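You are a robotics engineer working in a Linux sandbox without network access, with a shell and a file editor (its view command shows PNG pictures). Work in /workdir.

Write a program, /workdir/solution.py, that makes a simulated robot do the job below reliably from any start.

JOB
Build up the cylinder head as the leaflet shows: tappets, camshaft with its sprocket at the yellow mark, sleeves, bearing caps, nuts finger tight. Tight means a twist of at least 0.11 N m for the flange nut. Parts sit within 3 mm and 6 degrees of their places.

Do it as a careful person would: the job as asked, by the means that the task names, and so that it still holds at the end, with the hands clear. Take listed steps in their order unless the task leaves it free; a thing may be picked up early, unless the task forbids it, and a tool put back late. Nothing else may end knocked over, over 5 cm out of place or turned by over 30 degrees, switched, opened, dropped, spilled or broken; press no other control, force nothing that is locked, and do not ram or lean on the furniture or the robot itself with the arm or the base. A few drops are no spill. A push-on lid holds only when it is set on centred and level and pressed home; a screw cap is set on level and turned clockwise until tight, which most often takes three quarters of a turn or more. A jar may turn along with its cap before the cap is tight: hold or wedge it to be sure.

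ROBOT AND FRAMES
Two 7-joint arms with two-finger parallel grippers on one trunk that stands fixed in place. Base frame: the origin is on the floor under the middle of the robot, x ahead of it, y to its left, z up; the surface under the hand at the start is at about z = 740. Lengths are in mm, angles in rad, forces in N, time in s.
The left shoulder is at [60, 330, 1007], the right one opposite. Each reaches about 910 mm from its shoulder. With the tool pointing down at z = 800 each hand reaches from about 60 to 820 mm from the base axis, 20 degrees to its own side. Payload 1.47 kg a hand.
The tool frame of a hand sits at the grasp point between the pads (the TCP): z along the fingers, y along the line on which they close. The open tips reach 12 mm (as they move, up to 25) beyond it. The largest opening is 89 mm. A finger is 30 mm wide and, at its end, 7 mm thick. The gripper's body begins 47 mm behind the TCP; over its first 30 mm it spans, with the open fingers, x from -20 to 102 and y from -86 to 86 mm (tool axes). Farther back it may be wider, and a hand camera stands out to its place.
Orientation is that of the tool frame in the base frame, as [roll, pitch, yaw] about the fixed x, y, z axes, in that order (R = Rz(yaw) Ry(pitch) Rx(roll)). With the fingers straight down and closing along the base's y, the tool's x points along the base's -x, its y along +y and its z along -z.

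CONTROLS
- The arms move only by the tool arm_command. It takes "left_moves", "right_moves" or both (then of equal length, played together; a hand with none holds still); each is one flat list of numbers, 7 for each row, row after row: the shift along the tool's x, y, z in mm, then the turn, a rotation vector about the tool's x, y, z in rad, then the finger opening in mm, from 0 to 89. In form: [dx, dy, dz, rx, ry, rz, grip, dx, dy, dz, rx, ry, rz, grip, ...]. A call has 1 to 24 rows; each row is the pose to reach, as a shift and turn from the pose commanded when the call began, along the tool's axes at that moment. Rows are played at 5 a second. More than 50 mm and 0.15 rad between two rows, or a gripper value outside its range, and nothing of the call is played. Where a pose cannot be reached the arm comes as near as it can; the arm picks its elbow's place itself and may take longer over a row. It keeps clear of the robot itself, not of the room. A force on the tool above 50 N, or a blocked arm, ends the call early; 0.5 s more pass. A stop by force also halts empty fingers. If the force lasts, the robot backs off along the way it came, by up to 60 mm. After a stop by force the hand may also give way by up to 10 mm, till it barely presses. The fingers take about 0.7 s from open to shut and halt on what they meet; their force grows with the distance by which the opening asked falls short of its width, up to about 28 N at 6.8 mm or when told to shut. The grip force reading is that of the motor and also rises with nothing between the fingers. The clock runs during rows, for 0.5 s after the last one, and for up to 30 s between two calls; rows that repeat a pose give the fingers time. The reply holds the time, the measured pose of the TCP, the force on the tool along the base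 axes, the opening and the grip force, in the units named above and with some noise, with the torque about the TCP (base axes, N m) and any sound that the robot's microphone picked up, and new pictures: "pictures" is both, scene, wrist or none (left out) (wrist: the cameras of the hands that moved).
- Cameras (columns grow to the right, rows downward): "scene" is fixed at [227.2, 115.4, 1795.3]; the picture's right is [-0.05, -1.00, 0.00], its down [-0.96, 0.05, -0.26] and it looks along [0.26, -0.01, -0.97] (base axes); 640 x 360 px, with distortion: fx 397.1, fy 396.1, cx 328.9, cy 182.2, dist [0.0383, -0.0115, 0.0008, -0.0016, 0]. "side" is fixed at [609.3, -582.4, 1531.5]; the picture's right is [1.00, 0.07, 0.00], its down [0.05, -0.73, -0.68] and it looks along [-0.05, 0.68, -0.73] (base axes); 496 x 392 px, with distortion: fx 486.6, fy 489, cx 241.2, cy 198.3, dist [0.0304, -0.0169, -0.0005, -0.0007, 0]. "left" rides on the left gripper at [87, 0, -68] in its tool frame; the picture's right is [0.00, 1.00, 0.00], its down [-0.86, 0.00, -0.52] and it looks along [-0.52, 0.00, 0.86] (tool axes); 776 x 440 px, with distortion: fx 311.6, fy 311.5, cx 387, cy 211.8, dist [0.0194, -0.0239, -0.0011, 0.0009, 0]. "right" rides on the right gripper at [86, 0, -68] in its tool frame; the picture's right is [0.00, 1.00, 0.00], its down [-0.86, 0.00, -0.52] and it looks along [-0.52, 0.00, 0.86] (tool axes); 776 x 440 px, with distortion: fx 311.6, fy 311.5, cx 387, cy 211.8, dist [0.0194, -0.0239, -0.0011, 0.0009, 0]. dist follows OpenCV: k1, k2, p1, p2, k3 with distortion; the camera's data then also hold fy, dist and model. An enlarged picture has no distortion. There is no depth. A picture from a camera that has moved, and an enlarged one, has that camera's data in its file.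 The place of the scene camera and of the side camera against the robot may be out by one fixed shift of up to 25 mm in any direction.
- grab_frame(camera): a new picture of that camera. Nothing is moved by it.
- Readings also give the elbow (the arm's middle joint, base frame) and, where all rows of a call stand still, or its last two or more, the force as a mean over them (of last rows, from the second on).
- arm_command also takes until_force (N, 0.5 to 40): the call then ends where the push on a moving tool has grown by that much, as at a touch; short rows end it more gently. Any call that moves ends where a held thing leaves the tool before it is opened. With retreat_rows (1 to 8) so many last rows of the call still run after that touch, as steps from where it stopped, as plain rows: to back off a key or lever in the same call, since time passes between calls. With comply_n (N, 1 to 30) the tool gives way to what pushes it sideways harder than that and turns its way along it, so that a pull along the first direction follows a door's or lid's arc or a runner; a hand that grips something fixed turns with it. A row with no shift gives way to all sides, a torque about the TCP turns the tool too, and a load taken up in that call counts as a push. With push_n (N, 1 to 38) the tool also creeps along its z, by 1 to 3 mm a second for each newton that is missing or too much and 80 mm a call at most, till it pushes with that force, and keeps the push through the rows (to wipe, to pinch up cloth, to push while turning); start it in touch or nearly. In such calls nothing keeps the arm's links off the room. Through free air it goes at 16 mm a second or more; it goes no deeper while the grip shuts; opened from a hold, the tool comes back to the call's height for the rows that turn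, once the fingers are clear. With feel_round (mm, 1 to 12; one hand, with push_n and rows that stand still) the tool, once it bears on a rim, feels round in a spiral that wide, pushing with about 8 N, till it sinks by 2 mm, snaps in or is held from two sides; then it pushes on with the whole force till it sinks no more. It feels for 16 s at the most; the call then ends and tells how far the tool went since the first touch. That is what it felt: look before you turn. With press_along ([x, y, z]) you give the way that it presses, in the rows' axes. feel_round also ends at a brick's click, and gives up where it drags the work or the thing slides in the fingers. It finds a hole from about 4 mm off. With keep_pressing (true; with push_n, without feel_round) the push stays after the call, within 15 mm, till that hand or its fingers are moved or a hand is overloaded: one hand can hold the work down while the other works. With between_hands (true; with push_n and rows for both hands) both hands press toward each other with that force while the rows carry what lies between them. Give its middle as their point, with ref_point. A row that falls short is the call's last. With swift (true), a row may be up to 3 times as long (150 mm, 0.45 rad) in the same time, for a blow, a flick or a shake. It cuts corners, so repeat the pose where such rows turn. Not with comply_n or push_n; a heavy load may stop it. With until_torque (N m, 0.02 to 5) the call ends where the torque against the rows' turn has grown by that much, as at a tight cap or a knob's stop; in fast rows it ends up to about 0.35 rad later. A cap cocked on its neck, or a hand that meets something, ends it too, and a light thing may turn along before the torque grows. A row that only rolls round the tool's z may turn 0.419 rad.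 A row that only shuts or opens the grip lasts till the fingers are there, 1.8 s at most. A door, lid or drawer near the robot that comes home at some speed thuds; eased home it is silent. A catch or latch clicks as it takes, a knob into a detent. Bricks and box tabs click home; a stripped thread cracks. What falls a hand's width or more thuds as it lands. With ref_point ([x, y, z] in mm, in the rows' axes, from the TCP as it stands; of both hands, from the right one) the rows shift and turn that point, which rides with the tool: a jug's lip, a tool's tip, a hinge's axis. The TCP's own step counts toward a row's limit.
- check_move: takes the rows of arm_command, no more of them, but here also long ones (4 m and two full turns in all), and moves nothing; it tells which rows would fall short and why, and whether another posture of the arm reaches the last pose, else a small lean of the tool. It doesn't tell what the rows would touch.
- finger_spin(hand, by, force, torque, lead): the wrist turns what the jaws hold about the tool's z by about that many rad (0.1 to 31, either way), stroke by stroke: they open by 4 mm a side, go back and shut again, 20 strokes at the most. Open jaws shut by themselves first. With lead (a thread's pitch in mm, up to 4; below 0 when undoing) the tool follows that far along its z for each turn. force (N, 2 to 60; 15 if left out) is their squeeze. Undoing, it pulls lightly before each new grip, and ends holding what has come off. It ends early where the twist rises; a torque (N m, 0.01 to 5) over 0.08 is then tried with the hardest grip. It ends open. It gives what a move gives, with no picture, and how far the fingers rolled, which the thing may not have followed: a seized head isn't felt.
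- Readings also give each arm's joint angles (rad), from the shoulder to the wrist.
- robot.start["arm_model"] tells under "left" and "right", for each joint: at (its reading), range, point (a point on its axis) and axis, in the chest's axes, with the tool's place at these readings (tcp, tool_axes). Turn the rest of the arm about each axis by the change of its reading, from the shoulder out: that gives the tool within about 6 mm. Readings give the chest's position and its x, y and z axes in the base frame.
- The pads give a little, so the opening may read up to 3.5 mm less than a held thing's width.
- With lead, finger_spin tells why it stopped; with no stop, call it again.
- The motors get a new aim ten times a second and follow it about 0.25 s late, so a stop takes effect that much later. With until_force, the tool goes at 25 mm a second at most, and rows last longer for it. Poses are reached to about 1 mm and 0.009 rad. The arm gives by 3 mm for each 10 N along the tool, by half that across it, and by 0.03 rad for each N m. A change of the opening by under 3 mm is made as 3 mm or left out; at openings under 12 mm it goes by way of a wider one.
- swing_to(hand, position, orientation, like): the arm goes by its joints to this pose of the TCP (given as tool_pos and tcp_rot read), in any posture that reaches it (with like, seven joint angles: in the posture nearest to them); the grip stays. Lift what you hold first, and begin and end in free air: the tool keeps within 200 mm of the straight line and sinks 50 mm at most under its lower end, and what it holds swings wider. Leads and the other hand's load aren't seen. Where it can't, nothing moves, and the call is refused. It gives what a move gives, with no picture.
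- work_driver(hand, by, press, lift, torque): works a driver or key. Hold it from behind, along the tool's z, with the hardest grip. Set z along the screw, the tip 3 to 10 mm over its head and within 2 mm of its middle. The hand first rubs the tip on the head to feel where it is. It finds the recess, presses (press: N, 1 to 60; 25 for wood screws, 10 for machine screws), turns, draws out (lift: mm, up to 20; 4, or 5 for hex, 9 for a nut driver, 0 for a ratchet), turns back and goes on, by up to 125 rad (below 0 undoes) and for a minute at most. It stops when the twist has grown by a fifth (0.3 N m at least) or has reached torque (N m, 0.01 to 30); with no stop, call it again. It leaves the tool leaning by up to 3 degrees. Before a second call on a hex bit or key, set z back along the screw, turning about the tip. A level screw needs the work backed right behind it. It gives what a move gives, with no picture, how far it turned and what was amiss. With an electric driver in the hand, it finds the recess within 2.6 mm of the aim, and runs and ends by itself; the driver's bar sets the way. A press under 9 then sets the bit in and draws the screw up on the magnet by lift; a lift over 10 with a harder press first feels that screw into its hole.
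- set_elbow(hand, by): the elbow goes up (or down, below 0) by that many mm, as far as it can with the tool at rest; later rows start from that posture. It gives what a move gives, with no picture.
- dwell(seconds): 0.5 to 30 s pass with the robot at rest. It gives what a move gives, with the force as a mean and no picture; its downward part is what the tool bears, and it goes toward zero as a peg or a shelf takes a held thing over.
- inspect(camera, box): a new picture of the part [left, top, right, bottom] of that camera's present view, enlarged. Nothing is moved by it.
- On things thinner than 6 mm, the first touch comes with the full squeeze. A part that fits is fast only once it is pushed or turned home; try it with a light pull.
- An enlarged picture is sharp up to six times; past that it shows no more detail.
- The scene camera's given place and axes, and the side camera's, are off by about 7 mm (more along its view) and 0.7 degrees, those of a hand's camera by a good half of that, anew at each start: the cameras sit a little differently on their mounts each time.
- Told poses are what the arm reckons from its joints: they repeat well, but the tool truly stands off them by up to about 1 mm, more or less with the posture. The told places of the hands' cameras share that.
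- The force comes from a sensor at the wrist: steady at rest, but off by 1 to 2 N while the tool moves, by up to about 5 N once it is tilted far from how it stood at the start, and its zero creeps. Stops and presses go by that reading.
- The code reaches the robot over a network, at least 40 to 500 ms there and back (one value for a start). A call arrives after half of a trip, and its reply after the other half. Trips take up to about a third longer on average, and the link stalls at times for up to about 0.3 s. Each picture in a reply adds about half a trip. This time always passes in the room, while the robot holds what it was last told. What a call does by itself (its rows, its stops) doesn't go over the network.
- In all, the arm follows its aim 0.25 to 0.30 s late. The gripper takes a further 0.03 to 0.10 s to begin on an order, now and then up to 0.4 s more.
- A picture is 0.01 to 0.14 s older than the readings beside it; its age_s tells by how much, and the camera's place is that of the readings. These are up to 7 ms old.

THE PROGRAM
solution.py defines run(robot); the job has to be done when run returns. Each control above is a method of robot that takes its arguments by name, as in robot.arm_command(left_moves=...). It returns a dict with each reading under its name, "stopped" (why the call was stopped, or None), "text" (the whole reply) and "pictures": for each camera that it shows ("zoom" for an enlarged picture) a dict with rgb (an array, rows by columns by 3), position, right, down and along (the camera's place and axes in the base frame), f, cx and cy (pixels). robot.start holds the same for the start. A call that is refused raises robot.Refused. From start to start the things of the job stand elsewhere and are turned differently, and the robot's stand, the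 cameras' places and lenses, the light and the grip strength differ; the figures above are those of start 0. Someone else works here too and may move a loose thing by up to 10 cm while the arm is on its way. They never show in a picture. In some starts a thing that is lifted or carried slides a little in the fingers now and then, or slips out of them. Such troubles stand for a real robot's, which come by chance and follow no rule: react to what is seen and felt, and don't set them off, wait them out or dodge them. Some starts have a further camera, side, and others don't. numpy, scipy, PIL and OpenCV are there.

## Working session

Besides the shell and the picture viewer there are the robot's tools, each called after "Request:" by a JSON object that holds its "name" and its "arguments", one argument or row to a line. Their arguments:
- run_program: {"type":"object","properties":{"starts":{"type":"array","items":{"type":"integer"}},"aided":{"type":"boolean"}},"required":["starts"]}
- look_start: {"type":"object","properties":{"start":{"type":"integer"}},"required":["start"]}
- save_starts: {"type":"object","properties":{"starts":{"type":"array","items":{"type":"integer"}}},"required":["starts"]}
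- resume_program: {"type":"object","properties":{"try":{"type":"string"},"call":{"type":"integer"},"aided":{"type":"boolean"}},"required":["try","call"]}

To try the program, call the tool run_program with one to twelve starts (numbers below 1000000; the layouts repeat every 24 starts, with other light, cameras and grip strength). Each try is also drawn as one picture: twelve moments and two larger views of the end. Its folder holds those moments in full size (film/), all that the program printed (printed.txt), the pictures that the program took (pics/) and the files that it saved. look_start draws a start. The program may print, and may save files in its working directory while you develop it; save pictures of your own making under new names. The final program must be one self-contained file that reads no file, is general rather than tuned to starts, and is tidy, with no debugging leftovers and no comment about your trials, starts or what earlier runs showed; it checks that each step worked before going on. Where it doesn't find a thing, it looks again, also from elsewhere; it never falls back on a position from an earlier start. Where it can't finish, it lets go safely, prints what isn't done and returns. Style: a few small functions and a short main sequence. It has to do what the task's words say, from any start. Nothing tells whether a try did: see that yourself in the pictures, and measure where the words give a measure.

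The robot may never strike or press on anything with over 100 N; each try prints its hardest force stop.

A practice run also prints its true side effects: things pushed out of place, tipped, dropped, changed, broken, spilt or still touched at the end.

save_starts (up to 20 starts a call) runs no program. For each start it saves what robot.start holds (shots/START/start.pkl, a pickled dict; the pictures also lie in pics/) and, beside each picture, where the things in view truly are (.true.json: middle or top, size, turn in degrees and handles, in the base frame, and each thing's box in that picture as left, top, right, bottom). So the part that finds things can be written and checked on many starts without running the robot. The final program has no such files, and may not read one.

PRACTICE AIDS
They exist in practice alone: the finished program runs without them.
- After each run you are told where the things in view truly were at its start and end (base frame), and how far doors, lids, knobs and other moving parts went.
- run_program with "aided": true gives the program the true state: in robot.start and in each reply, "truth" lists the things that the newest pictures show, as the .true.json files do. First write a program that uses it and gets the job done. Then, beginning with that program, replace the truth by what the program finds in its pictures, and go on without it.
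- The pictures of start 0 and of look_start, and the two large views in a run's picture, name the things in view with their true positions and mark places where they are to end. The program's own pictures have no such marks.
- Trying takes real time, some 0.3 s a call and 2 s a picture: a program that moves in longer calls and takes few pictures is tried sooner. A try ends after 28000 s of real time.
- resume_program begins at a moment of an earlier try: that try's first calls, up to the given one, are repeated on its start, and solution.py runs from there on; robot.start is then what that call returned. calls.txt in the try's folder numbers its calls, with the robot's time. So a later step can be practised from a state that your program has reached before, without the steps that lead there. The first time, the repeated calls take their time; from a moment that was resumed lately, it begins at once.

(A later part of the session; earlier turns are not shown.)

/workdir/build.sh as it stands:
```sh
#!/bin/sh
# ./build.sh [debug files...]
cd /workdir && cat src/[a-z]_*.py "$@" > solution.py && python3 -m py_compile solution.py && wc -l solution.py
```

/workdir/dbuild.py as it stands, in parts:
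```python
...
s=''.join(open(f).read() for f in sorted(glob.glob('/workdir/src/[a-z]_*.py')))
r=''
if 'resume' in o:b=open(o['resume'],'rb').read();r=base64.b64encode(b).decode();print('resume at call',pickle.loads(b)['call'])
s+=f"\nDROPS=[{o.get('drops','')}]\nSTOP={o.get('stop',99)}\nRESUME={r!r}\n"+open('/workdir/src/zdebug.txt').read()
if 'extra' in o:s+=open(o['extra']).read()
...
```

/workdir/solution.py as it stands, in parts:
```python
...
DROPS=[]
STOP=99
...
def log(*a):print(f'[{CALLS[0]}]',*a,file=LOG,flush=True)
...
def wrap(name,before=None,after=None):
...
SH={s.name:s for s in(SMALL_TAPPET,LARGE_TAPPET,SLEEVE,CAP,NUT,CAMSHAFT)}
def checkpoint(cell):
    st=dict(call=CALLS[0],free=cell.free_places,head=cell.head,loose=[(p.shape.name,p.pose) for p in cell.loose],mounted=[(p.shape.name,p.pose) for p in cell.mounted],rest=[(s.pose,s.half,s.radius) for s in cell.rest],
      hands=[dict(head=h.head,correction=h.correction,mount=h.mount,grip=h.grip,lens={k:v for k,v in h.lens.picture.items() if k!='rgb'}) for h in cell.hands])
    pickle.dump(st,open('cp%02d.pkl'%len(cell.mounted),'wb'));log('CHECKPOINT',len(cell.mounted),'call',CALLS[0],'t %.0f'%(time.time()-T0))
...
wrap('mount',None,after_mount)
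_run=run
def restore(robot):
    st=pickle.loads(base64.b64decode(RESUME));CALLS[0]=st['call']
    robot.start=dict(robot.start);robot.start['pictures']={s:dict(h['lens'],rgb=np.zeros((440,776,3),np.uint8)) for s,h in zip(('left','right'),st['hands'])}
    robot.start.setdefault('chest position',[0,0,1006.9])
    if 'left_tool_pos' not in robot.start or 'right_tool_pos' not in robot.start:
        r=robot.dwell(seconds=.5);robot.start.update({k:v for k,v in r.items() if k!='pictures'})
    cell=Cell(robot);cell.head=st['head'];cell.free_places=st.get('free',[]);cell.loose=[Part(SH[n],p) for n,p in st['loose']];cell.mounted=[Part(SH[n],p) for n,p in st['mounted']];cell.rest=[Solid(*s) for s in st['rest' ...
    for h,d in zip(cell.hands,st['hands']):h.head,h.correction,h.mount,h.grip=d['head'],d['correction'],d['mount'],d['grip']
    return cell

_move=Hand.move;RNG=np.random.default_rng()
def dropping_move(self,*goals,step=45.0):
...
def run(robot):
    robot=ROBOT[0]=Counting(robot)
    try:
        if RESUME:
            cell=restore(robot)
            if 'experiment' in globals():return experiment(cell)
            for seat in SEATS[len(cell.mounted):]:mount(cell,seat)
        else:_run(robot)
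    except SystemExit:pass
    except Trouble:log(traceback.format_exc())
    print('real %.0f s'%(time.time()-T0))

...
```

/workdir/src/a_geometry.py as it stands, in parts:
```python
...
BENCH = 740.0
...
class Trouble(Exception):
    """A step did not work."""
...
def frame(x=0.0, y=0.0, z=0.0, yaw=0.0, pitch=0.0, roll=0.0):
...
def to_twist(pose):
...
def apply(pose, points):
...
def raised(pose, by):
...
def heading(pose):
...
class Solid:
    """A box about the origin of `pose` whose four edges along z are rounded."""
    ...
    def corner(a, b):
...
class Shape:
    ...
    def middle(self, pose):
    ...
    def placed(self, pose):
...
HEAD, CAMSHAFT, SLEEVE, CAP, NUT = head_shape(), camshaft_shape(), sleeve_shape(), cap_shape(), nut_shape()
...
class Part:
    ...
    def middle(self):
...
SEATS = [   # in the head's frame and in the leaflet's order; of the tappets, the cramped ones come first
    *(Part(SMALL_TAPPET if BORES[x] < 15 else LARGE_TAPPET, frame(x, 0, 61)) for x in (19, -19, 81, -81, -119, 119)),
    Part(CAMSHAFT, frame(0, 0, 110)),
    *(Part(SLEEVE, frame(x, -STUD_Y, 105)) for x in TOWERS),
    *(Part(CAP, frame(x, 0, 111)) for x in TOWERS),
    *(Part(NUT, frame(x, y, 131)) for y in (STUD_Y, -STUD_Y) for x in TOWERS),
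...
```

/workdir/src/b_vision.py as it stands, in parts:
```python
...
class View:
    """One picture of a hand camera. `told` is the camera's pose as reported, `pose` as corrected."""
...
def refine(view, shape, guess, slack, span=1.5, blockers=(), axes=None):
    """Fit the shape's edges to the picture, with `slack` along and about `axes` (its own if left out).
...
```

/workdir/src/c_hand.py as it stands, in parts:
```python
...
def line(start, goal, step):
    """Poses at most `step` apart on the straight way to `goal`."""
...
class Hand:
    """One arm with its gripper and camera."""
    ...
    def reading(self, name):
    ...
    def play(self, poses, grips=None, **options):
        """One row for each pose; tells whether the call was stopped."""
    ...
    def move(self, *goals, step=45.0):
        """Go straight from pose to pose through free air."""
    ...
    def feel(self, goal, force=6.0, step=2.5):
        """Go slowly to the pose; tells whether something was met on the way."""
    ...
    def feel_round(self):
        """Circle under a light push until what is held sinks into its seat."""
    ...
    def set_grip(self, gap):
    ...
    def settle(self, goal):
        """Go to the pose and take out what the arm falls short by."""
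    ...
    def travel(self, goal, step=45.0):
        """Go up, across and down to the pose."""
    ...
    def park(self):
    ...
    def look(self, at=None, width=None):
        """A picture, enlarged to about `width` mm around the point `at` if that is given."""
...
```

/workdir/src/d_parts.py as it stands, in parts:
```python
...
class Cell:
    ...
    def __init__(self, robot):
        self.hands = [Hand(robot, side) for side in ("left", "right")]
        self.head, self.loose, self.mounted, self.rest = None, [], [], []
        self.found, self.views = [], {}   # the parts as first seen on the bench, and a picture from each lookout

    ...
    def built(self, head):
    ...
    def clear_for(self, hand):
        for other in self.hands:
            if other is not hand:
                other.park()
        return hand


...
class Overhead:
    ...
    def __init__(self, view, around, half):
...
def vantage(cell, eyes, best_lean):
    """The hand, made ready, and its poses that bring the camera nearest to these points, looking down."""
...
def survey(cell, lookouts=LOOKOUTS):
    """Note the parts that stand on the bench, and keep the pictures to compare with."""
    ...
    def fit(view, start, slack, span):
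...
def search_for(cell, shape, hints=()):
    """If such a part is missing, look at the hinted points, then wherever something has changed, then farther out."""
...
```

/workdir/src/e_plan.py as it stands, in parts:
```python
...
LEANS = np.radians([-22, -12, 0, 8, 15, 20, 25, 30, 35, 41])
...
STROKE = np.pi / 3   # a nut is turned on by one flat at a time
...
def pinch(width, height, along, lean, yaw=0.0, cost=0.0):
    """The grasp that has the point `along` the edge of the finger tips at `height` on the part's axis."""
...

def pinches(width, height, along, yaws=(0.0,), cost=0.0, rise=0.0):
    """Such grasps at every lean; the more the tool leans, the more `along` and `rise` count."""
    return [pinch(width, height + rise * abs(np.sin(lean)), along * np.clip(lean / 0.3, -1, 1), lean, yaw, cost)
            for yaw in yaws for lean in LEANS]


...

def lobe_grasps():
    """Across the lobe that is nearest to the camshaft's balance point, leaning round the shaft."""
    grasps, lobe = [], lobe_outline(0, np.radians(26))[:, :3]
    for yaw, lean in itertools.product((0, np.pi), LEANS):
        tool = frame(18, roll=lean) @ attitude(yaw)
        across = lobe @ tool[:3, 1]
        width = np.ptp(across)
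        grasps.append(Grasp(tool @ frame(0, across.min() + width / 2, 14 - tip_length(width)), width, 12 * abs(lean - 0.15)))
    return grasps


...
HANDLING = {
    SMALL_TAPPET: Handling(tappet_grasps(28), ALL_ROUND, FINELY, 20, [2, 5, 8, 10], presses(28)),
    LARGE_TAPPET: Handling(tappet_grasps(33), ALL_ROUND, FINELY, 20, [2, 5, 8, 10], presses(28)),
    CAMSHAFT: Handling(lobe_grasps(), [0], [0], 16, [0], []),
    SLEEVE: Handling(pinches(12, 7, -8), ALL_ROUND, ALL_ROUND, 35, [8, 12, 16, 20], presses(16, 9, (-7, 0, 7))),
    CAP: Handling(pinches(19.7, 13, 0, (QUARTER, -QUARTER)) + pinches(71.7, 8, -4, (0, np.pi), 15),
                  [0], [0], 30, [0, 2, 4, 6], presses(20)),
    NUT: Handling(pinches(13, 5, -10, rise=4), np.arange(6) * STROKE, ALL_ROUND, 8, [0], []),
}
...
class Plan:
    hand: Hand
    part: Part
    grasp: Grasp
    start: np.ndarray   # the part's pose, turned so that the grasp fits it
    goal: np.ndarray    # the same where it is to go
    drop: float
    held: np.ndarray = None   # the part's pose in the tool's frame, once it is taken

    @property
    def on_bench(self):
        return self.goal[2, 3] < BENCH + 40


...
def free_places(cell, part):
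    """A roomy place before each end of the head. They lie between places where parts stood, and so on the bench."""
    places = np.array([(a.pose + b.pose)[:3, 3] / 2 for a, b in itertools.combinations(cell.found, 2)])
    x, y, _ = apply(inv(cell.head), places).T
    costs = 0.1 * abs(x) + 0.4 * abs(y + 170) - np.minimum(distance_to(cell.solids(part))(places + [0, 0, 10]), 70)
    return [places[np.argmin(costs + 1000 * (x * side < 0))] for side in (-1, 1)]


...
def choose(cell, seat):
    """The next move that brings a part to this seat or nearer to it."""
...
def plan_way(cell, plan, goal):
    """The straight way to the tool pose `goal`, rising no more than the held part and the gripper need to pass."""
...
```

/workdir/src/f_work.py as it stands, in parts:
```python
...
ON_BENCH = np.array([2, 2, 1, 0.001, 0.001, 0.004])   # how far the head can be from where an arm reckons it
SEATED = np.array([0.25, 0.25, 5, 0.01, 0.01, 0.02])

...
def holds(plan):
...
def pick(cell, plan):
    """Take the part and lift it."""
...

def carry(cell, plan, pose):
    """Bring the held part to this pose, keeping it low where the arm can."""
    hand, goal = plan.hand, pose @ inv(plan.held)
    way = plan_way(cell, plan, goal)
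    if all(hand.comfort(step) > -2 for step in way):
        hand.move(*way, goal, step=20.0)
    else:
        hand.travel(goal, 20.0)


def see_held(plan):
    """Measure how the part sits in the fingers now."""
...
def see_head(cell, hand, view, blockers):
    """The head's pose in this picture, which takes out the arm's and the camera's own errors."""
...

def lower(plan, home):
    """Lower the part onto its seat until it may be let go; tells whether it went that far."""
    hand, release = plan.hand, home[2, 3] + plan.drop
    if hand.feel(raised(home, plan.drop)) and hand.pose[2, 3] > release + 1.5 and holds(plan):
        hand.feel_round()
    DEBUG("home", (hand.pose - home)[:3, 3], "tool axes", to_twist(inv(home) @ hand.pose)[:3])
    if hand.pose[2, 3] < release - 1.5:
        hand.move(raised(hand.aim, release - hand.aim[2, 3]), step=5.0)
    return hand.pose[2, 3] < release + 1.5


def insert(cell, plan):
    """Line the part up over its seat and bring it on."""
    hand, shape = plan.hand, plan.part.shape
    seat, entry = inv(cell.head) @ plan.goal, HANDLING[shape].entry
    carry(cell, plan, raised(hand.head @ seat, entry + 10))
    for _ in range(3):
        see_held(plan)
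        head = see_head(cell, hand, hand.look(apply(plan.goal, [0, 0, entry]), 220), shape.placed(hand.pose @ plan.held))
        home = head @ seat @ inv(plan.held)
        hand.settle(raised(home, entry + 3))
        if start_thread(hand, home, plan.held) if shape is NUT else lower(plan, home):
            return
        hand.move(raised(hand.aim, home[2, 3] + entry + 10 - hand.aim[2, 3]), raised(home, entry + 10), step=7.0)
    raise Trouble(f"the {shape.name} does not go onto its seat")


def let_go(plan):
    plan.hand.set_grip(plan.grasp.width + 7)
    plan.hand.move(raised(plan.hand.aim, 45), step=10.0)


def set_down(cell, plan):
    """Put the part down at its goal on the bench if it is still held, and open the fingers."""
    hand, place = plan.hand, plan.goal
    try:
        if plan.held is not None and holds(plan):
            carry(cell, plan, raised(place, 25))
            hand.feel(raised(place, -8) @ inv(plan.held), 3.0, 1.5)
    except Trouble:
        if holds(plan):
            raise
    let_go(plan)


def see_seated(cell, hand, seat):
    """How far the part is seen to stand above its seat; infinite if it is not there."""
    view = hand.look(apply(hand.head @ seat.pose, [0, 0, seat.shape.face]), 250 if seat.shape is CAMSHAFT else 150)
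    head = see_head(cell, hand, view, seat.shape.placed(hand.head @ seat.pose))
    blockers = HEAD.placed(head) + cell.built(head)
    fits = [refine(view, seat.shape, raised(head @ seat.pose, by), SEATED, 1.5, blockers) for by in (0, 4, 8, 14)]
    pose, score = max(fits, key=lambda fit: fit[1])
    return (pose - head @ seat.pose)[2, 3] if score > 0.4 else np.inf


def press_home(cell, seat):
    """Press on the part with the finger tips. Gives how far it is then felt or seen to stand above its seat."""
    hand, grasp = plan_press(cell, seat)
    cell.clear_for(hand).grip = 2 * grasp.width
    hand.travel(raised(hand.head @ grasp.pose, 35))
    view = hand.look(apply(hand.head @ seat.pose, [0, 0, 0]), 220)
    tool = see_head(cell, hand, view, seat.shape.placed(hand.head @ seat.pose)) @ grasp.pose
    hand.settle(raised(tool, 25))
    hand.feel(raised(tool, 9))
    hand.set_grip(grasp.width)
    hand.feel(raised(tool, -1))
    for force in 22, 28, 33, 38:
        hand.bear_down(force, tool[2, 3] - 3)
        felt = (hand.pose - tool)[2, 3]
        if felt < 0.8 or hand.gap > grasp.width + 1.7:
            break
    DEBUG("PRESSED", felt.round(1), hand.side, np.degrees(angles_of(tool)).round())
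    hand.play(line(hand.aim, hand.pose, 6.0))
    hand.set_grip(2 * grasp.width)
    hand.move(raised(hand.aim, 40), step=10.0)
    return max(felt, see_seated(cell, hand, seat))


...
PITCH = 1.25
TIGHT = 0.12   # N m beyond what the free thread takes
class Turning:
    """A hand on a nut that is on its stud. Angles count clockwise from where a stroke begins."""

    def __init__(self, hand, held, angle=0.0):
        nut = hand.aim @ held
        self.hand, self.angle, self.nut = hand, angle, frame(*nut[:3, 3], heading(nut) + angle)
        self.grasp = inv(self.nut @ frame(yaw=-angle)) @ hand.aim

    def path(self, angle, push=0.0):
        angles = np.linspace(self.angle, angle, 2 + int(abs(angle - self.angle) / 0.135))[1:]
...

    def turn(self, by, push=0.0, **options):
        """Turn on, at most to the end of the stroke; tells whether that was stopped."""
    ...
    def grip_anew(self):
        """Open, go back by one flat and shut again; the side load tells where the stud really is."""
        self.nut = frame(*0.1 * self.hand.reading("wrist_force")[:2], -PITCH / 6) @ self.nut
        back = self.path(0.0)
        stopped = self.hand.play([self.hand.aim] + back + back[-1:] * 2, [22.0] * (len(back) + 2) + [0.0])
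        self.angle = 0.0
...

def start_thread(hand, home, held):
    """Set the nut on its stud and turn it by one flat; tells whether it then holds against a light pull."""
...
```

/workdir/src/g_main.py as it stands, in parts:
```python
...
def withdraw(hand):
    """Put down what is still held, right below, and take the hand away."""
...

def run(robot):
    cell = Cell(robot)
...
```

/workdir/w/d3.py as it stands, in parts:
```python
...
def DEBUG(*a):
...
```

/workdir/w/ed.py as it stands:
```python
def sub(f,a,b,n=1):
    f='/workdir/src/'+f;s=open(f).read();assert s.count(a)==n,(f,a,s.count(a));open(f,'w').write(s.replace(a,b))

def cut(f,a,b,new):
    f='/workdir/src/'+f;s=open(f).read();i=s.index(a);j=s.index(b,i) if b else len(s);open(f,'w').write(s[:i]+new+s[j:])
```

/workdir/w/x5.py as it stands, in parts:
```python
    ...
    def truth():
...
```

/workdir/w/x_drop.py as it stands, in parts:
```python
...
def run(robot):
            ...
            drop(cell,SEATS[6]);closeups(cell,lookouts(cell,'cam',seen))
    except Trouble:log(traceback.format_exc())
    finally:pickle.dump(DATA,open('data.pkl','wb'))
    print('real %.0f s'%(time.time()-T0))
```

View /workdir/runs/028_start22/v0460_see_held.jpg

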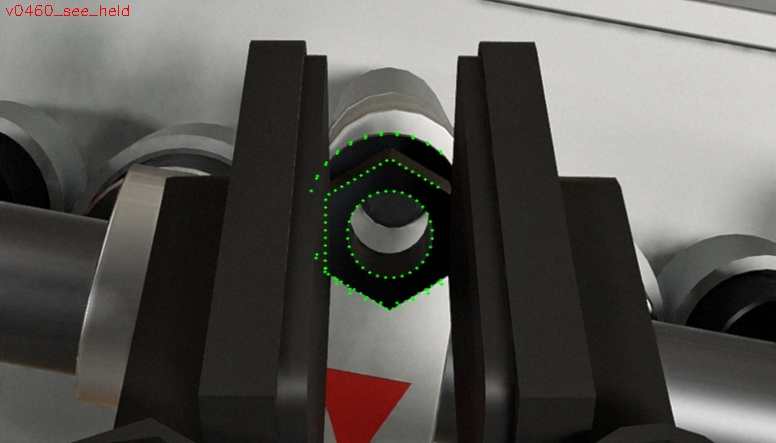

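```bash
cd /workdir && cat > /tmp/e1.py <<'EOF'
exec(open('/workdir/w/ed.py').read())
sub('e_plan.py','''def pinches(width, height, along, yaws=(0.0,), cost=0.0, rise=0.0):
    """Such grasps at every lean; the more the tool leans, the more `along` and `rise` count."""
    return [pinch(width, height + rise * abs(np.sin(lean)), along * np.clip(lean / 0.3, -1, 1), lean, yaw, cost)
            for yaw in yaws for lean in LEANS]
''','''def pinches(width, height, along, yaws=(0.0,), cost=0.0):
    """Such grasps at every lean; the more the tool leans, the more `along` counts."""
    return [pinch(width, height, along * np.clip(lean / 0.3, -1, 1), lean, yaw, cost) for yaw in yaws for lean in LEANS]
''')
sub('e_plan.py','''def lobe_grasps():''','''def nut_grasps():
    """Just above the flange; the more the tool leans, the nearer to the pads' lower corner."""
    return [pinch(13, 4.3 + min(6, 15 - abs(along)) * abs(np.sin(lean)), along, lean)
            for lean, along in zip(LEANS, -13 * np.tanh(LEANS / 0.35))]


def lobe_grasps():''')
sub('e_plan.py','pinches(13, 5, -10, rise=4)','nut_grasps()')
sub('e_plan.py','''    held: np.ndarray = None   # the part's pose in the tool's frame, once it is taken
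''','''    held: np.ndarray = None   # the part's pose in the tool's frame, once it is taken
    home: np.ndarray = None   # the tool's pose that has the part on its seat, once that is seen
''')
sub('e_plan.py','''    places = np.array([(a.pose + b.pose)[:3, 3] / 2 for a, b in itertools.combinations(cell.found, 2)])''',
'''    places = np.array([[*(a.pose + b.pose)[:2, 3] / 2, BENCH] for a, b in itertools.combinations(cell.found, 2)])''')
sub('d_parts.py','''        self.head, self.loose, self.mounted, self.rest = None, [], [], []
''','''        self.at_work, self.head, self.loose, self.mounted, self.rest = None, None, [], [], []
''')
sub('d_parts.py','''                other.park()
        return hand''','''                other.park()
        self.at_work = hand
        return hand''')
cut('f_work.py','def lower(plan, home):','def let_go','''def lower(plan):
    """Lower the part onto its seat until it may be let go; tells whether it went that far."""
    hand, release = plan.hand, plan.home[2, 3] + plan.drop
    if hand.feel(raised(plan.home, plan.drop)) and hand.pose[2, 3] > release + 1.5 and holds(plan):
        hand.feel_round()
    DEBUG("home", (hand.pose - plan.home)[:3, 3], "tool axes", to_twist(inv(plan.home) @ hand.pose)[:3])
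    if hand.pose[2, 3] < release - 1.5:
        hand.move(raised(hand.aim, release - hand.aim[2, 3]), step=5.0)
    return hand.pose[2, 3] < release + 1.5 and holds(plan)


def insert(cell, plan):
    """Line the part up over its seat and bring it on."""
    hand, shape = plan.hand, plan.part.shape
    seat, entry = inv(cell.head) @ plan.goal, HANDLING[shape].entry
    carry(cell, plan, raised(hand.head @ seat, entry + 10))
    for _ in range(3):
        see_held(plan)
        head = see_head(cell, hand, hand.look(apply(plan.goal, [0, 0, entry]), 220), shape.placed(hand.pose @ plan.held))
        plan.home = head @ seat @ inv(plan.held)
        hand.settle(raised(plan.home, entry + 3))
        if start_thread(plan) if shape is NUT else lower(plan):
            return
        above = raised(plan.home, entry + 10)
        hand.move(raised(hand.aim, (above - hand.aim)[2, 3]), above, step=7.0)
    raise Trouble(f"the {shape.name} does not go onto its seat")


''')
cut('f_work.py','def see_seated(','def press_home','''def see_seated(cell, seat, likeness=0.45):
    """How far the part stands above its seat, as seen from here or else from either side; infinite if it is not there."""
    hand, shape = cell.at_work, seat.shape
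    for side in 0, -120, 120:
        if side:
            hand, poses = vantage(cell, [apply(cell.head, [seat.pose[0, 3] + side, -30, 330])], 0.54)
            hand.travel(poses[0])
        view = hand.look(apply(hand.head @ seat.pose, [0, 0, shape.face]), 250 if shape is CAMSHAFT else 150)
        head = see_head(cell, hand, view, shape.placed(hand.head @ seat.pose))
        blockers = HEAD.placed(head) + cell.built(head)
        guesses = [head @ seat.pose @ frame(z=z, yaw=turn) for z in (0, 4, 8, 14) for turn in (NUT.turns if shape is NUT else [0])]
        pose, score = max((refine(view, shape, guess, SEATED, 1.5, blockers) for guess in guesses), key=lambda fit: fit[1])
        if score > likeness:
            return (pose - head @ seat.pose)[2, 3]
    return np.inf


''')
sub('f_work.py','max(felt, see_seated(cell, hand, seat))','max(felt, see_seated(cell, seat))')
sub('f_work.py','SEATED = np.array([0.25, 0.25, 5, 0.01, 0.01, 0.02])','SEATED = np.array([0.25, 0.25, 5, 0.01, 0.01, 0.03])')
cut('f_work.py','    def __init__(self, hand, held, angle=0.0):','    def path(','''    def __init__(self, plan):
        self.hand, nut = plan.hand, plan.hand.aim @ plan.held
        self.angle = heading(plan.home) - heading(self.hand.aim)
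        self.nut = frame(*nut[:3, 3], heading(nut) + self.angle)
        self.grasp = inv(self.nut @ frame(yaw=-self.angle)) @ self.hand.aim

''')
sub('f_work.py','''        """Open, go back by one flat and shut again; the side load tells where the stud really is."""
        self.nut = frame(*0.1 * self.hand.reading("wrist_force")[:2], -PITCH / 6) @ self.nut
''','''        """Open, go back by one flat and shut again."""
        self.nut = raised(self.nut, -PITCH / 6)
''')
cut('f_work.py','def start_thread(','','''def start_thread(plan):
    """Set the nut on its stud and turn it by one flat; tells whether it then holds against a light pull."""
    hand = plan.hand
    if not hand.feel(raised(plan.home, 1), 4.0, 1.5):
        return False
    Turning(plan).turn(STROKE, push=3.0)
    resting = raised(hand.aim, 2.5)
    hand.play([resting] * 2)
    load = hand.reading("wrist_force")[2]
    hand.play([raised(resting, 4.5)] * 3)
    load -= hand.reading("wrist_force")[2]
    DEBUG("pull", load, (hand.pose - resting)[:3, 3])
    if load > 2:
        hand.play([resting] * 2)
    return load > 2


def screw_down(plan):
    """Run the started nut down and tighten it; tells whether the twist was reached."""
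    hand, turning, free = plan.hand, Turning(plan), [(0.0, 13.0)] * 3
    for _ in range(55):
        snug = turning.turn(STROKE, until_torque=0.15)
        twist, gap = np.median(free, axis=0)
        free.append((turning.twist(), hand.gap))
        if snug or turning.twist() > twist + 0.08:
            twists = []
            for _ in range(5):
                turning.turn(np.radians(4))
                twists.append(turning.twist() - twist)
            DEBUG("TIGHT?", len(free), np.array(twists), "free", twist, gap, hand.gap)
            if np.mean(twists[2:]) > TIGHT or hand.gap > gap + 0.9:
                return np.mean(twists[2:]) > TIGHT
    return False


def tighten(cell, seat, plan):
    """Screw the nut down; where the fingers lose it, take it anew. Gives how far it is then seen to stand above its seat."""
    hand = plan.hand
    for _ in range(4):
        if not holds(plan):
            height = min(see_seated(cell, seat), HANDLING[NUT].entry)
            cell.clear_for(hand).grip = 22.0
            hand.travel(raised(plan.home, 30))
            hand.feel(raised(plan.home, height))
            hand.set_grip(0)
        try:
            tight = screw_down(plan)
        except Trouble:
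            tight = False
        let_go(plan)
        if tight:
            return see_seated(cell, seat)
    raise Trouble("the nut does not get tight")


# ---------------------------------------------------------------- one part from the bench to its seat

def fetch(cell, seat):
    """Bring a part onto the seat; after a step that failed, look about and begin again."""
    for _ in range(14):
        plan = choose(cell, seat)
        cell.clear_for(plan.hand).park()
        try:
            pick(cell, plan)
            if not plan.on_bench:
                insert(cell, plan)
                return plan
        except Trouble:
            plan.goal = plan.start
        slipped = plan.home is not None and not holds(plan)
        set_down(cell, plan)
        if slipped and see_seated(cell, seat, 0.58) < HANDLING[seat.shape].entry + 2:
            return plan
        search_for(cell, plan.part.shape, [plan.part.shape.middle(plan.goal)])
    raise Trouble(f"no {seat.shape.name} could be brought onto its seat")


def mount(cell, seat):
    plan = fetch(cell, seat)
    if seat.shape is NUT:
        height = tighten(cell, seat, plan)
    else:
        let_go(plan)
        height = np.inf if seat.shape is SLEEVE else see_seated(cell, seat)
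    for _ in range(2):
        if height > 1.8 and HANDLING[seat.shape].presses:
            height = press_home(cell, seat)
    if height > 3:
        raise Trouble(f"the {seat.shape.name} is not home")
    cell.mounted.append(seat)
''')
sub('f_work.py','''    carry(cell, plan, raised(hand.head @ seat, entry + 10))
''','''    plan.home = hand.head @ seat @ inv(plan.held)
    carry(cell, plan, raised(plan.home, entry + 10))
''')
cut('f_work.py','def carry(','    if all(hand','''def carry(cell, plan, goal):
    """Bring the tool to this pose, keeping the held part low where the arm can."""
    hand, way = plan.hand, plan_way(cell, plan, goal)
''')
sub('f_work.py','''    hand, place = plan.hand, plan.goal
    try:
        if plan.held is not None and holds(plan):
            carry(cell, plan, raised(place, 25))
            hand.feel(raised(place, -8) @ inv(plan.held), 3.0, 1.5)
''','''    try:
        if plan.held is not None and holds(plan):
            tool = plan.goal @ inv(plan.held)
            carry(cell, plan, raised(tool, 25))
            plan.hand.feel(raised(tool, -8), 3.0, 1.5)
''')
sub('e_plan.py',"# the tool's pose that has the part on its seat, once that is seen","# the tool's pose that has the part on its seat, once it is on the way there")
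EOF
python3 /tmp/e1.py && ./build.sh && export OMP_NUM_THREADS=1 && (python3 w/plan1.py 22 14 > w/p1.txt 2>&1 &) ; python3 w/plan1.py 21 20; sleep 15; cat w/p1.txt
```

```text
1477 solution.py
21 sm:l20d8c22[36 52 76 120 k30] la:r35d10c33[36 60 76 120 k-36] sm:r20d10c16[36 48 84 148 k42] la:l20d10c17[36 60 76 148 k19] sm:l15d5c14[36 36 76 100 k25] la:r20d8c13[36 36 76 96 k48] ca:l15d0c28[62 102 162 162 k5] sl:l15d8c17[36 68 76 148 k52]P-8 sl:r20d8c18[36 36 64 148 k31]P-8 be:l30d0c43[36 76 132 148 k10] *be:l20d0c29[36 36 36 36 k34] be:r20d6c16[36 36 148 148 k39] nu:l25d0c17[36 36 144 148 k27] nu:r30d0c23[132 144 144 148 k43] nu:r30d0c36[140 144 148 148 k21] nu:r20d0c31[164 164 164 164 k47] t71
20 sm:r0d5c9[36 56 76 116 k45] la:l0d5c7[36 60 76 120 k61] sm:r0d5c9[36 56 76 148 k47] la:l0d5c8[36 56 104 148 k51] sm:r0d5c6[36 36 76 96 k65] la:l8d5c5[36 64 76 96 k59] ca:l0d0c5[62 98 162 162 k54] sl:r0d8c14[36 36 48 148 k50]P-0 sl:r8d12c17[36 68 144 148 k48]P-0 be:r8d4c7[36 44 132 148 k48] be:r8d0c25[40 76 148 148 k50] nu:l0d0c10[36 36 80 148 k65] nu:r0d0c13[36 72 108 148 k58] nu:l15d0c15[52 80 132 148 k43] nu:l20d0c15[36 40 80 148 k29] t129
22 sm:l30d10c48[36 56 76 144 k-9] la:r35d10c35[36 56 84 120 k-30] sm:r20d10c17[36 56 76 148 k28] la:l25d10c24[36 60 76 148 k11] sm:l30d10c15[36 56 76 100 k-11] la:r20d10c14[36 36 76 100 k48] *nu:r20d0c19[36 80 80 80 k35] ca:r20d0c34[62 78 162 162 k17] sl:l20d8c20[36 36 76 148 k37]P-15 sl:r20d8c18[36 36 44 148 k35]P-8 be:l20d4c20[36 76 132 148 k20] be:l30d6c40[36 124 148 148 k14] nu:l35d0c23[36 36 120 148 k-28] nu:r30d0c17[116 128 144 148 k41] nu:r30d0c17[36 112 148 148 k16] nu:r15d0c37[168 168 168 168 k22] t62
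14 sm:r0d5c8[36 56 76 116 k50] la:l0d5c8[36 56 76 120 k52] sm:r0d5c8[36 56 88 148 k62] la:l0d5c7[36 56 92 148 k62] sm:r0d5c8[36 40 76 100 k43] la:l15d8c9[36 68 76 96 k49] *nu:r0d0c16[36 76 76 76 k41] ca:l8d0c6[62 86 162 162 k43] sl:r0d8c13[36 36 76 148 k66]P-0 sl:r8d12c16[36 76 148 148 k54]P-0 be:r8d4c6[36 72 132 148 k56] be:l8d6c9[36 76 148 148 k51] nu:r0d0c11[36 36 108 148 k53] nu:r15d0c15[36 80 104 148 k38] nu:r0d0c13[132 132 148 148 k72] nu:r12d0c14[36 72 96 148 k68] t141
```

```bash
cd /workdir && cat > /tmp/e2.py <<'EOF'
exec(open('/workdir/w/ed.py').read())
f='zdebug.txt'
cut(f,'def checkpoint(cell):','_run=run','''def pack(v):return dict(pic={k:x for k,x in v.picture.items() if k!='rgb'},corr=v.correction,fingers=[(s.pose,s.half,s.radius) for s in v.fingers],png=cv2.imencode('.jpg',v.picture['rgb'],[1,97])[1])
def unpack(d):return View(dict(d['pic'],rgb=cv2.imdecode(d['png'],1)),d['corr'],[Solid(*s) for s in d['fingers']])
def state(cell):return dict(call=CALLS[0],head=cell.head,found=[(p.shape.name,p.pose) for p in cell.found],loose=[(p.shape.name,p.pose) for p in cell.loose],mounted=[(p.shape.name,p.pose) for p in cell.mounted],rest=[(s.pose,s.half,s.radius) for s in cell.rest],
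      at_work=cell.hands.index(cell.at_work),hands=[dict(head=h.head,correction=h.correction,mount=h.mount,grip=h.grip,lens={k:v for k,v in h.lens.picture.items() if k!='rgb'}) for h in cell.hands])
def checkpoint(cell):
    pickle.dump(dict(state(cell),views={k:pack(v) for k,v in cell.views.items()}),open('cp%02d.pkl'%len(cell.mounted),'wb'));log('CHECKPOINT',len(cell.mounted),'call',CALLS[0],'t %.0f'%(time.time()-T0))
def before_mount(c,s):
    checkpoint(c)
    if len(c.mounted)>=STOP:raise SystemExit
wrap('mount',before_mount)
SEEN=[]
_look=Hand.look
def look(self,at=None,width=None):
    v=_look(self,at,width);f=sys._getframe(1);who=f.f_code.co_name
    if who in('examine','look_down','identify','see_loose','find_camshaft') and f.f_locals['cell'].at_work:
        SEEN.append(dict(pack(v),who=who,state=state(f.f_locals['cell']),at=at,lookout=f.f_locals.get('lookout'),shape=getattr(f.f_locals.get('shape'),'name',0),truth=ROBOT[0].last.get('truth'),side=self.side,tool=self.pose,gap=self.gap))
    return v
Hand.look=look
wrap('examine',None,lambda r,c,s,p:log('EXAMINE',s.name,p.round(),'->',None if r[0] is None else (s.middle(r[0]).round(1),r[0][:3,2].round(2)),'%.2f'%r[1],truth(s.name),'t %.0f'%(time.time()-T0)))
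wrap('screw_down');wrap('tighten')
''')
sub(f,"cell.free_places=st.get('free',[]);cell.loose=[Part(SH[n],p) for n,p in st['loose']];",
"cell.found=[Part(SH[n],p) for n,p in st['found']];cell.views={k:unpack(d) for k,d in st['views'].items()};cell.at_work=cell.hands[st['at_work']]\n    cell.loose=[next((q for q in cell.found if np.array_equal(q.pose,p)),Part(SH[n],p)) for n,p in st['loose']];")
cut(f,'_move=Hand.move;','def run(robot):','''_carry=carry;RNG=np.random.default_rng()
def carry(cell,plan,goal):
    n=len(cell.mounted);h=plan.hand
    if sys._getframe(1).f_code.co_name=='insert' and n in DROPS:
        DROPS.remove(n);goals=[*plan_way(cell,plan,goal),goal];path=[p for a,b in zip((h.aim,*goals),goals) for p in line(a,b,20.)]
        k=int(RNG.integers(1,min(22,len(path)-1)));at=apply(inv(cell.head),(path[k]@plan.held)[:3,3]).round();log('TESTDROP row',k,'of',len(path),at);print('TESTDROP',CALLS[0],n,at)
        h.play(path[:k+2],[h.grip]*(k-1)+[min(89,h.gap+8)]*3);h.set_grip(plan.grasp.width-13);raise Trouble('test drop')
    return _carry(cell,plan,goal)
''')
sub(f,"for seat in SEATS[len(cell.mounted):]:mount(cell,seat)","for seat in SEATS[len(cell.mounted):]:\n                mount(cell,seat)\n                if seat.shape is CAMSHAFT:survey(cell)\n            for h in cell.hands:withdraw(h)")
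sub(f,"    except Trouble:log(traceback.format_exc())\n","    except Trouble as e:log(traceback.format_exc());print('STOPPED',e)\n    finally:pickle.dump(SEEN,open('seen.pkl','wb'))\n")
EOF
python3 /tmp/e2.py && ./dbuild.py && tail -42 src/zdebug.txt | cut -c1-220
```

```text
    v=_look(self,at,width);f=sys._getframe(1);who=f.f_code.co_name
    if who in('examine','look_down','identify','see_loose','find_camshaft') and f.f_locals['cell'].at_work:
        SEEN.append(dict(pack(v),who=who,state=state(f.f_locals['cell']),at=at,lookout=f.f_locals.get('lookout'),shape=getattr(f.f_locals.get('shape'),'name',0),truth=ROBOT[0].last.get('truth'),side=self.side,tool=self.p
    return v
Hand.look=look
wrap('examine',None,lambda r,c,s,p:log('EXAMINE',s.name,p.round(),'->',None if r[0] is None else (s.middle(r[0]).round(1),r[0][:3,2].round(2)),'%.2f'%r[1],truth(s.name),'t %.0f'%(time.time()-T0)))
wrap('screw_down');wrap('tighten')
_run=run
def restore(robot):
    st=pickle.loads(base64.b64decode(RESUME));CALLS[0]=st['call']
    robot.start=dict(robot.start);robot.start['pictures']={s:dict(h['lens'],rgb=np.zeros((440,776,3),np.uint8)) for s,h in zip(('left','right'),st['hands'])}
    robot.start.setdefault('chest position',[0,0,1006.9])
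    if 'left_tool_pos' not in robot.start or 'right_tool_pos' not in robot.start:
        r=robot.dwell(seconds=.5);robot.start.update({k:v for k,v in r.items() if k!='pictures'})
    cell=Cell(robot);cell.head=st['head'];cell.found=[Part(SH[n],p) for n,p in st['found']];cell.views={k:unpack(d) for k,d in st['views'].items()};cell.at_work=cell.hands[st['at_work']]
    cell.loose=[next((q for q in cell.found if np.array_equal(q.pose,p)),Part(SH[n],p)) for n,p in st['loose']];cell.mounted=[Part(SH[n],p) for n,p in st['mounted']];cell.rest=[Solid(*s) for s in st['rest']]
    for h,d in zip(cell.hands,st['hands']):h.head,h.correction,h.mount,h.grip=d['head'],d['correction'],d['mount'],d['grip']
    return cell

_carry=carry;RNG=np.random.default_rng()
def carry(cell,plan,goal):
    n=len(cell.mounted);h=plan.hand
    if sys._getframe(1).f_code.co_name=='insert' and n in DROPS:
        DROPS.remove(n);goals=[*plan_way(cell,plan,goal),goal];path=[p for a,b in zip((h.aim,*goals),goals) for p in line(a,b,20.)]
        k=int(RNG.integers(1,min(22,len(path)-1)));at=apply(inv(cell.head),(path[k]@plan.held)[:3,3]).round();log('TESTDROP row',k,'of',len(path),at);print('TESTDROP',CALLS[0],n,at)
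        h.play(path[:k+2],[h.grip]*(k-1)+[min(89,h.gap+8)]*3);h.set_grip(plan.grasp.width-13);raise Trouble('test drop')
    return _carry(cell,plan,goal)
def run(robot):
    robot=ROBOT[0]=Counting(robot)
    try:
        if RESUME:
            cell=restore(robot)
            if 'experiment' in globals():return experiment(cell)
            for seat in SEATS[len(cell.mounted):]:
                mount(cell,seat)
                if seat.shape is CAMSHAFT:survey(cell)
            for h in cell.hands:withdraw(h)
        else:_run(robot)
    except SystemExit:pass
    except Trouble as e:log(traceback.format_exc());print('STOPPED',e)
    finally:pickle.dump(SEEN,open('seen.pkl','wb'))
    print('real %.0f s'%(time.time()-T0))
```

Request:
{"name": "run_program", "arguments": {
  "starts": [21,12,22,16],
  "aided": true
}}

```text
start 21: the program ran to its end; ended at 1972 s after 770 calls; force stops 0; side effects: none; picture: runs/030_start21/film.png
truly, at the start (base frame, mm): small tappet middle [505.0, 239.0, 754.0], turned -87.0 degrees; large tappet middle [508.0, -40.0, 754.0], turned 35.0 degrees; large tappet middle [601.0, -241.0, 754.0], turned -77.0 degrees; small tappet middle [501.0, 183.0, 754.0], turned -12.0 degrees; small tappet middle [503.0, 29.0, 754.0], turned 14.0 degrees; large tappet middle [498.0, -125.0, 754.0], turned 129.0 degrees; camshaft middle [615.0, 12.0, 774.0], turned -92.0 degrees; dowel sleeve middle [645.0, 221.0, 748.0], turned 25.0 degrees; bearing cap middle [820.0, 294.0, 750.0], turned -15.0 degrees; dowel sleeve middle [550.0, 209.0, 748.0], turned 32.0 degrees; bearing cap middle [732.0, 236.0, 750.0], turned -74.0 degrees; flange nut middle [702.0, -216.0, 746.0], turned 88.0 degrees; flange nut middle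 [764.0, -241.0, 746.0], turned 122.0 degrees; flange nut middle [549.0, -255.0, 746.0], turned 177.0 degrees; flange nut middle [768.0, -279.0, 746.0], turned -163.0 degrees
truly, at the end (base frame, mm): small tappet middle [739.0, 135.0, 815.0], turned 144.0 degrees; large tappet middle [743.0, 35.0, 815.0], turned 164.0 degrees; large tappet middle [749.0, -103.0, 815.0], turned -108.0 degrees; small tappet middle [748.0, -65.0, 815.0], turned -50.0 degrees; small tappet middle [745.0, -3.0, 815.0], turned -88.0 degrees; large tappet middle [740.0, 97.0, 815.0], turned 174.0 degrees; camshaft middle [745.0, 0.0, 850.0], turned -88.0 degrees; dowel sleeve middle [716.0, 65.0, 853.0], turned -55.0 degrees; bearing cap middle [746.0, -34.0, 860.0], turned -88.0 degrees; dowel sleeve middle [720.0, -35.0, 853.0], turned -43.0 degrees; bearing cap middle [742.0, 66.0, 860.0], turned -88.0 degrees; flange nut middle [772.0, -33.0, 877.0], turned 73.0 degrees; flange nut middle [720.0, -35.0, 877.0], turned 133.0 degrees; flange nut middle [768.0, 67.0, 877.0], turned -141.0 degrees; flange nut middle [716.0, 65.0, 877.0], turned -97.0 degrees; plug boot middle [524.0, -403.0, 749.0], turned -178.0 degrees
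TROUBLE 467 pick a part has been moved
real 2438 s

start 12: the program ran to its end; ended at 2039 s after 799 calls; force stops 1, the hardest at 50 N; side effects: none; picture: runs/030_start12/film.png
truly, at the start (base frame, mm): small tappet middle [550.0, 144.0, 754.0], turned -160.0 degrees; large tappet middle [503.0, -42.0, 754.0], turned -80.0 degrees; large tappet middle [502.0, -116.0, 754.0], turned 156.0 degrees; small tappet middle [636.0, 177.0, 754.0], turned -7.0 degrees; small tappet middle [518.0, 85.0, 754.0], turned 174.0 degrees; large tappet middle [579.0, -294.0, 754.0], turned -103.0 degrees; camshaft middle [615.0, -13.0, 774.0], turned -98.0 degrees; dowel sleeve middle [674.0, 243.0, 748.0], turned 159.0 degrees; bearing cap middle [609.0, 229.0, 750.0], turned -84.0 degrees; dowel sleeve middle [705.0, 224.0, 748.0], turned 84.0 degrees; bearing cap middle [818.0, 204.0, 750.0], turned -149.0 degrees; flange nut middle [530.0, -204.0, 746.0], turned -126.0 degrees; flange nut middle [763.0, -247.0, 746.0], turned 127.0 degrees; flange nut middle [605.0, -225.0, 746.0], turned -35.0 degrees; flange nut middle [668.0, -363.0, 746.0], turned -101.0 degrees; plug boot middle [467.0, -427.0, 749.0], turned 175.0 degrees
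truly, at the end (base frame, mm): small tappet middle [738.0, -59.0, 815.0], turned -165.0 degrees; large tappet middle [741.0, -21.0, 815.0], turned 51.0 degrees; large tappet middle [747.0, 41.0, 815.0], turned 58.0 degrees; small tappet middle [750.0, 79.0, 815.0], turned 15.0 degrees; small tappet middle [732.0, -120.0, 815.0], turned 127.0 degrees; large tappet middle [729.0, -158.0, 815.0], turned 33.0 degrees; camshaft middle [738.0, -56.0, 850.0], turned -95.0 degrees; dowel sleeve middle [709.0, -87.0, 853.0], turned 66.0 degrees; bearing cap middle [744.0, 10.0, 860.0], turned -95.0 degrees; dowel sleeve middle [718.0, 12.0, 853.0], turned 11.0 degrees; bearing cap middle [735.0, -89.0, 860.0], turned -95.0 degrees; flange nut middle [770.0, 8.0, 877.0], turned -29.0 degrees; flange nut middle [718.0, 12.0, 877.0], turned 145.0 degrees; flange nut middle [761.0, -92.0, 877.0], turned 67.0 degrees; flange nut middle [709.0, -87.0, 877.0], turned -44.0 degrees; plug boot middle [467.0, -427.0, 749.0], turned 175.0 degrees
TROUBLE 322 pick the right arm was stopped in row 3 (right hand): the held thing left the tool; the commanded pose is now the measured one
TROUBLE 359 insert the left arm was stopped in row 7 (left hand): the held thing left the tool; the commanded pose is now the measured one
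real 2500 s

start 22: the program ran to its end; ended at 1995 s after 807 calls; force stops 1, the hardest at 50 N; side effects: none; picture: runs/030_start22/film.png
truly, at the start (base frame, mm): small tappet middle [573.0, 95.0, 754.0], turned 43.0 degrees; large tappet middle [566.0, -20.0, 754.0], turned -76.0 degrees; large tappet middle [555.0, -126.0, 754.0], turned 23.0 degrees; small tappet middle [563.0, 41.0, 754.0], turned -100.0 degrees; small tappet middle [508.0, -28.0, 754.0], turned 65.0 degrees; large tappet middle [550.0, -257.0, 754.0], turned 60.0 degrees; camshaft middle [631.0, -20.0, 774.0], turned -94.0 degrees; dowel sleeve middle [559.0, 234.0, 748.0], turned 157.0 degrees; bearing cap middle [848.0, 234.0, 750.0], turned -53.0 degrees; dowel sleeve middle [619.0, 229.0, 748.0], turned 155.0 degrees; bearing cap middle [731.0, 211.0, 750.0], turned -83.0 degrees; flange nut middle [794.0, -236.0, 746.0], turned -84.0 degrees; flange nut middle [692.0, -255.0, 746.0], turned 54.0 degrees; flange nut middle [784.0, -335.0, 746.0], turned 78.0 degrees; flange nut middle [684.0, -300.0, 746.0], turned -107.0 degrees; plug boot middle [502.0, -412.0, 749.0], turned 176.0 degrees
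truly, at the end (base frame, mm): small tappet middle [761.0, -100.0, 815.0], turned 122.0 degrees; large tappet middle [768.0, 0.0, 815.0], turned 49.0 degrees; large tappet middle [772.0, 62.0, 815.0], turned -77.0 degrees; small tappet middle [765.0, -38.0, 815.0], turned 119.0 degrees; small tappet middle [774.0, 100.0, 815.0], turned -36.0 degrees; large tappet middle [759.0, -138.0, 815.0], turned 9.0 degrees; camshaft middle [765.0, -35.0, 849.0], turned -94.0 degrees; dowel sleeve middle [737.0, -67.0, 854.0], turned 100.0 degrees; bearing cap middle [763.0, -69.0, 860.0], turned -94.0 degrees; dowel sleeve middle [744.0, 33.0, 854.0], turned 71.0 degrees; bearing cap middle [770.0, 31.0, 860.0], turned -94.0 degrees; flange nut middle [796.0, 29.0, 877.0], turned 148.0 degrees; flange nut middle [789.0, -71.0, 877.0], turned 15.0 degrees; flange nut middle [737.0, -67.0, 877.0], turned 139.0 degrees; flange nut middle [744.0, 33.0, 877.0], turned 22.0 degrees; plug boot middle [502.0, -412.0, 749.0], turned 176.0 degrees
TROUBLE 104 insert the large tappet does not go onto its seat
TROUBLE 215 pick a part has been moved
real 2486 s

start 16: the program ran to its end; ended at 2047 s after 901 calls; force stops 0; side effects: none; picture: runs/030_start16/film.png
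truly, at the start (base frame, mm): small tappet middle [501.0, 152.0, 754.0], turned 16.0 degrees; large tappet middle [482.0, -151.0, 754.0], turned 47.0 degrees; large tappet middle [449.0, -90.0, 754.0], turned -2.0 degrees; small tappet middle [499.0, 68.0, 754.0], turned -67.0 degrees; small tappet middle [432.0, -28.0, 754.0], turned 106.0 degrees; large tappet middle [474.0, -287.0, 754.0], turned -114.0 degrees; camshaft middle [555.0, -79.0, 774.0], turned -94.0 degrees; dowel sleeve middle [564.0, 176.0, 748.0], turned -109.0 degrees; bearing cap middle [624.0, 247.0, 750.0], turned 50.0 degrees; dowel sleeve middle [626.0, 190.0, 748.0], turned -81.0 degrees; bearing cap middle [714.0, 164.0, 750.0], turned -54.0 degrees; flange nut middle [645.0, -281.0, 746.0], turned -70.0 degrees; flange nut middle [694.0, -283.0, 746.0], turned 122.0 degrees; flange nut middle [603.0, -267.0, 746.0], turned -151.0 degrees; flange nut middle [566.0, -400.0, 746.0], turned -91.0 degrees; camshaft rest middle [555.0, -63.0, 757.0], turned -94.0 degrees
truly, at the end (base frame, mm): small tappet middle [689.0, -154.0, 815.0], turned 53.0 degrees; large tappet middle [696.0, -54.0, 815.0], turned -157.0 degrees; large tappet middle [701.0, 8.0, 815.0], turned -99.0 degrees; small tappet middle [693.0, -92.0, 815.0], turned 22.0 degrees; small tappet middle [703.0, 46.0, 815.0], turned 11.0 degrees; large tappet middle [686.0, -192.0, 815.0], turned -58.0 degrees; camshaft middle [694.0, -88.0, 850.0], turned -94.0 degrees; dowel sleeve middle [673.0, -21.0, 853.0], turned -109.0 degrees; bearing cap middle [691.0, -123.0, 861.0], turned -94.0 degrees; dowel sleeve middle [665.0, -120.0, 853.0], turned -164.0 degrees; bearing cap middle [699.0, -23.0, 860.0], turned -95.0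 degrees; flange nut middle [724.0, -25.0, 877.0], turned 77.0 degrees; flange nut middle [717.0, -124.0, 877.0], turned -165.0 degrees; flange nut middle [507.0, -246.0, 748.0], turned 97.0 degrees; flange nut middle [566.0, -400.0, 746.0], turned -91.0 degrees; plug boot middle [429.0, -465.0, 749.0], turned 176.0 degrees
TROUBLE 125 pick the left arm was stopped in row 3 (left hand): the held thing left the tool; the commanded pose is now the measured one
TROUBLE 215 pick the right arm fell short
TROUBLE 304 pick a part has been moved
TROUBLE 651 insert the right arm was stopped in row 7 (right hand): the held thing left the tool; the commanded pose is now the measured one
TROUBLE 897 mount no nut could be brought onto its seat
Stopped: no nut could be brought onto its seat. Not done: nut, nut
real 2567 s
```

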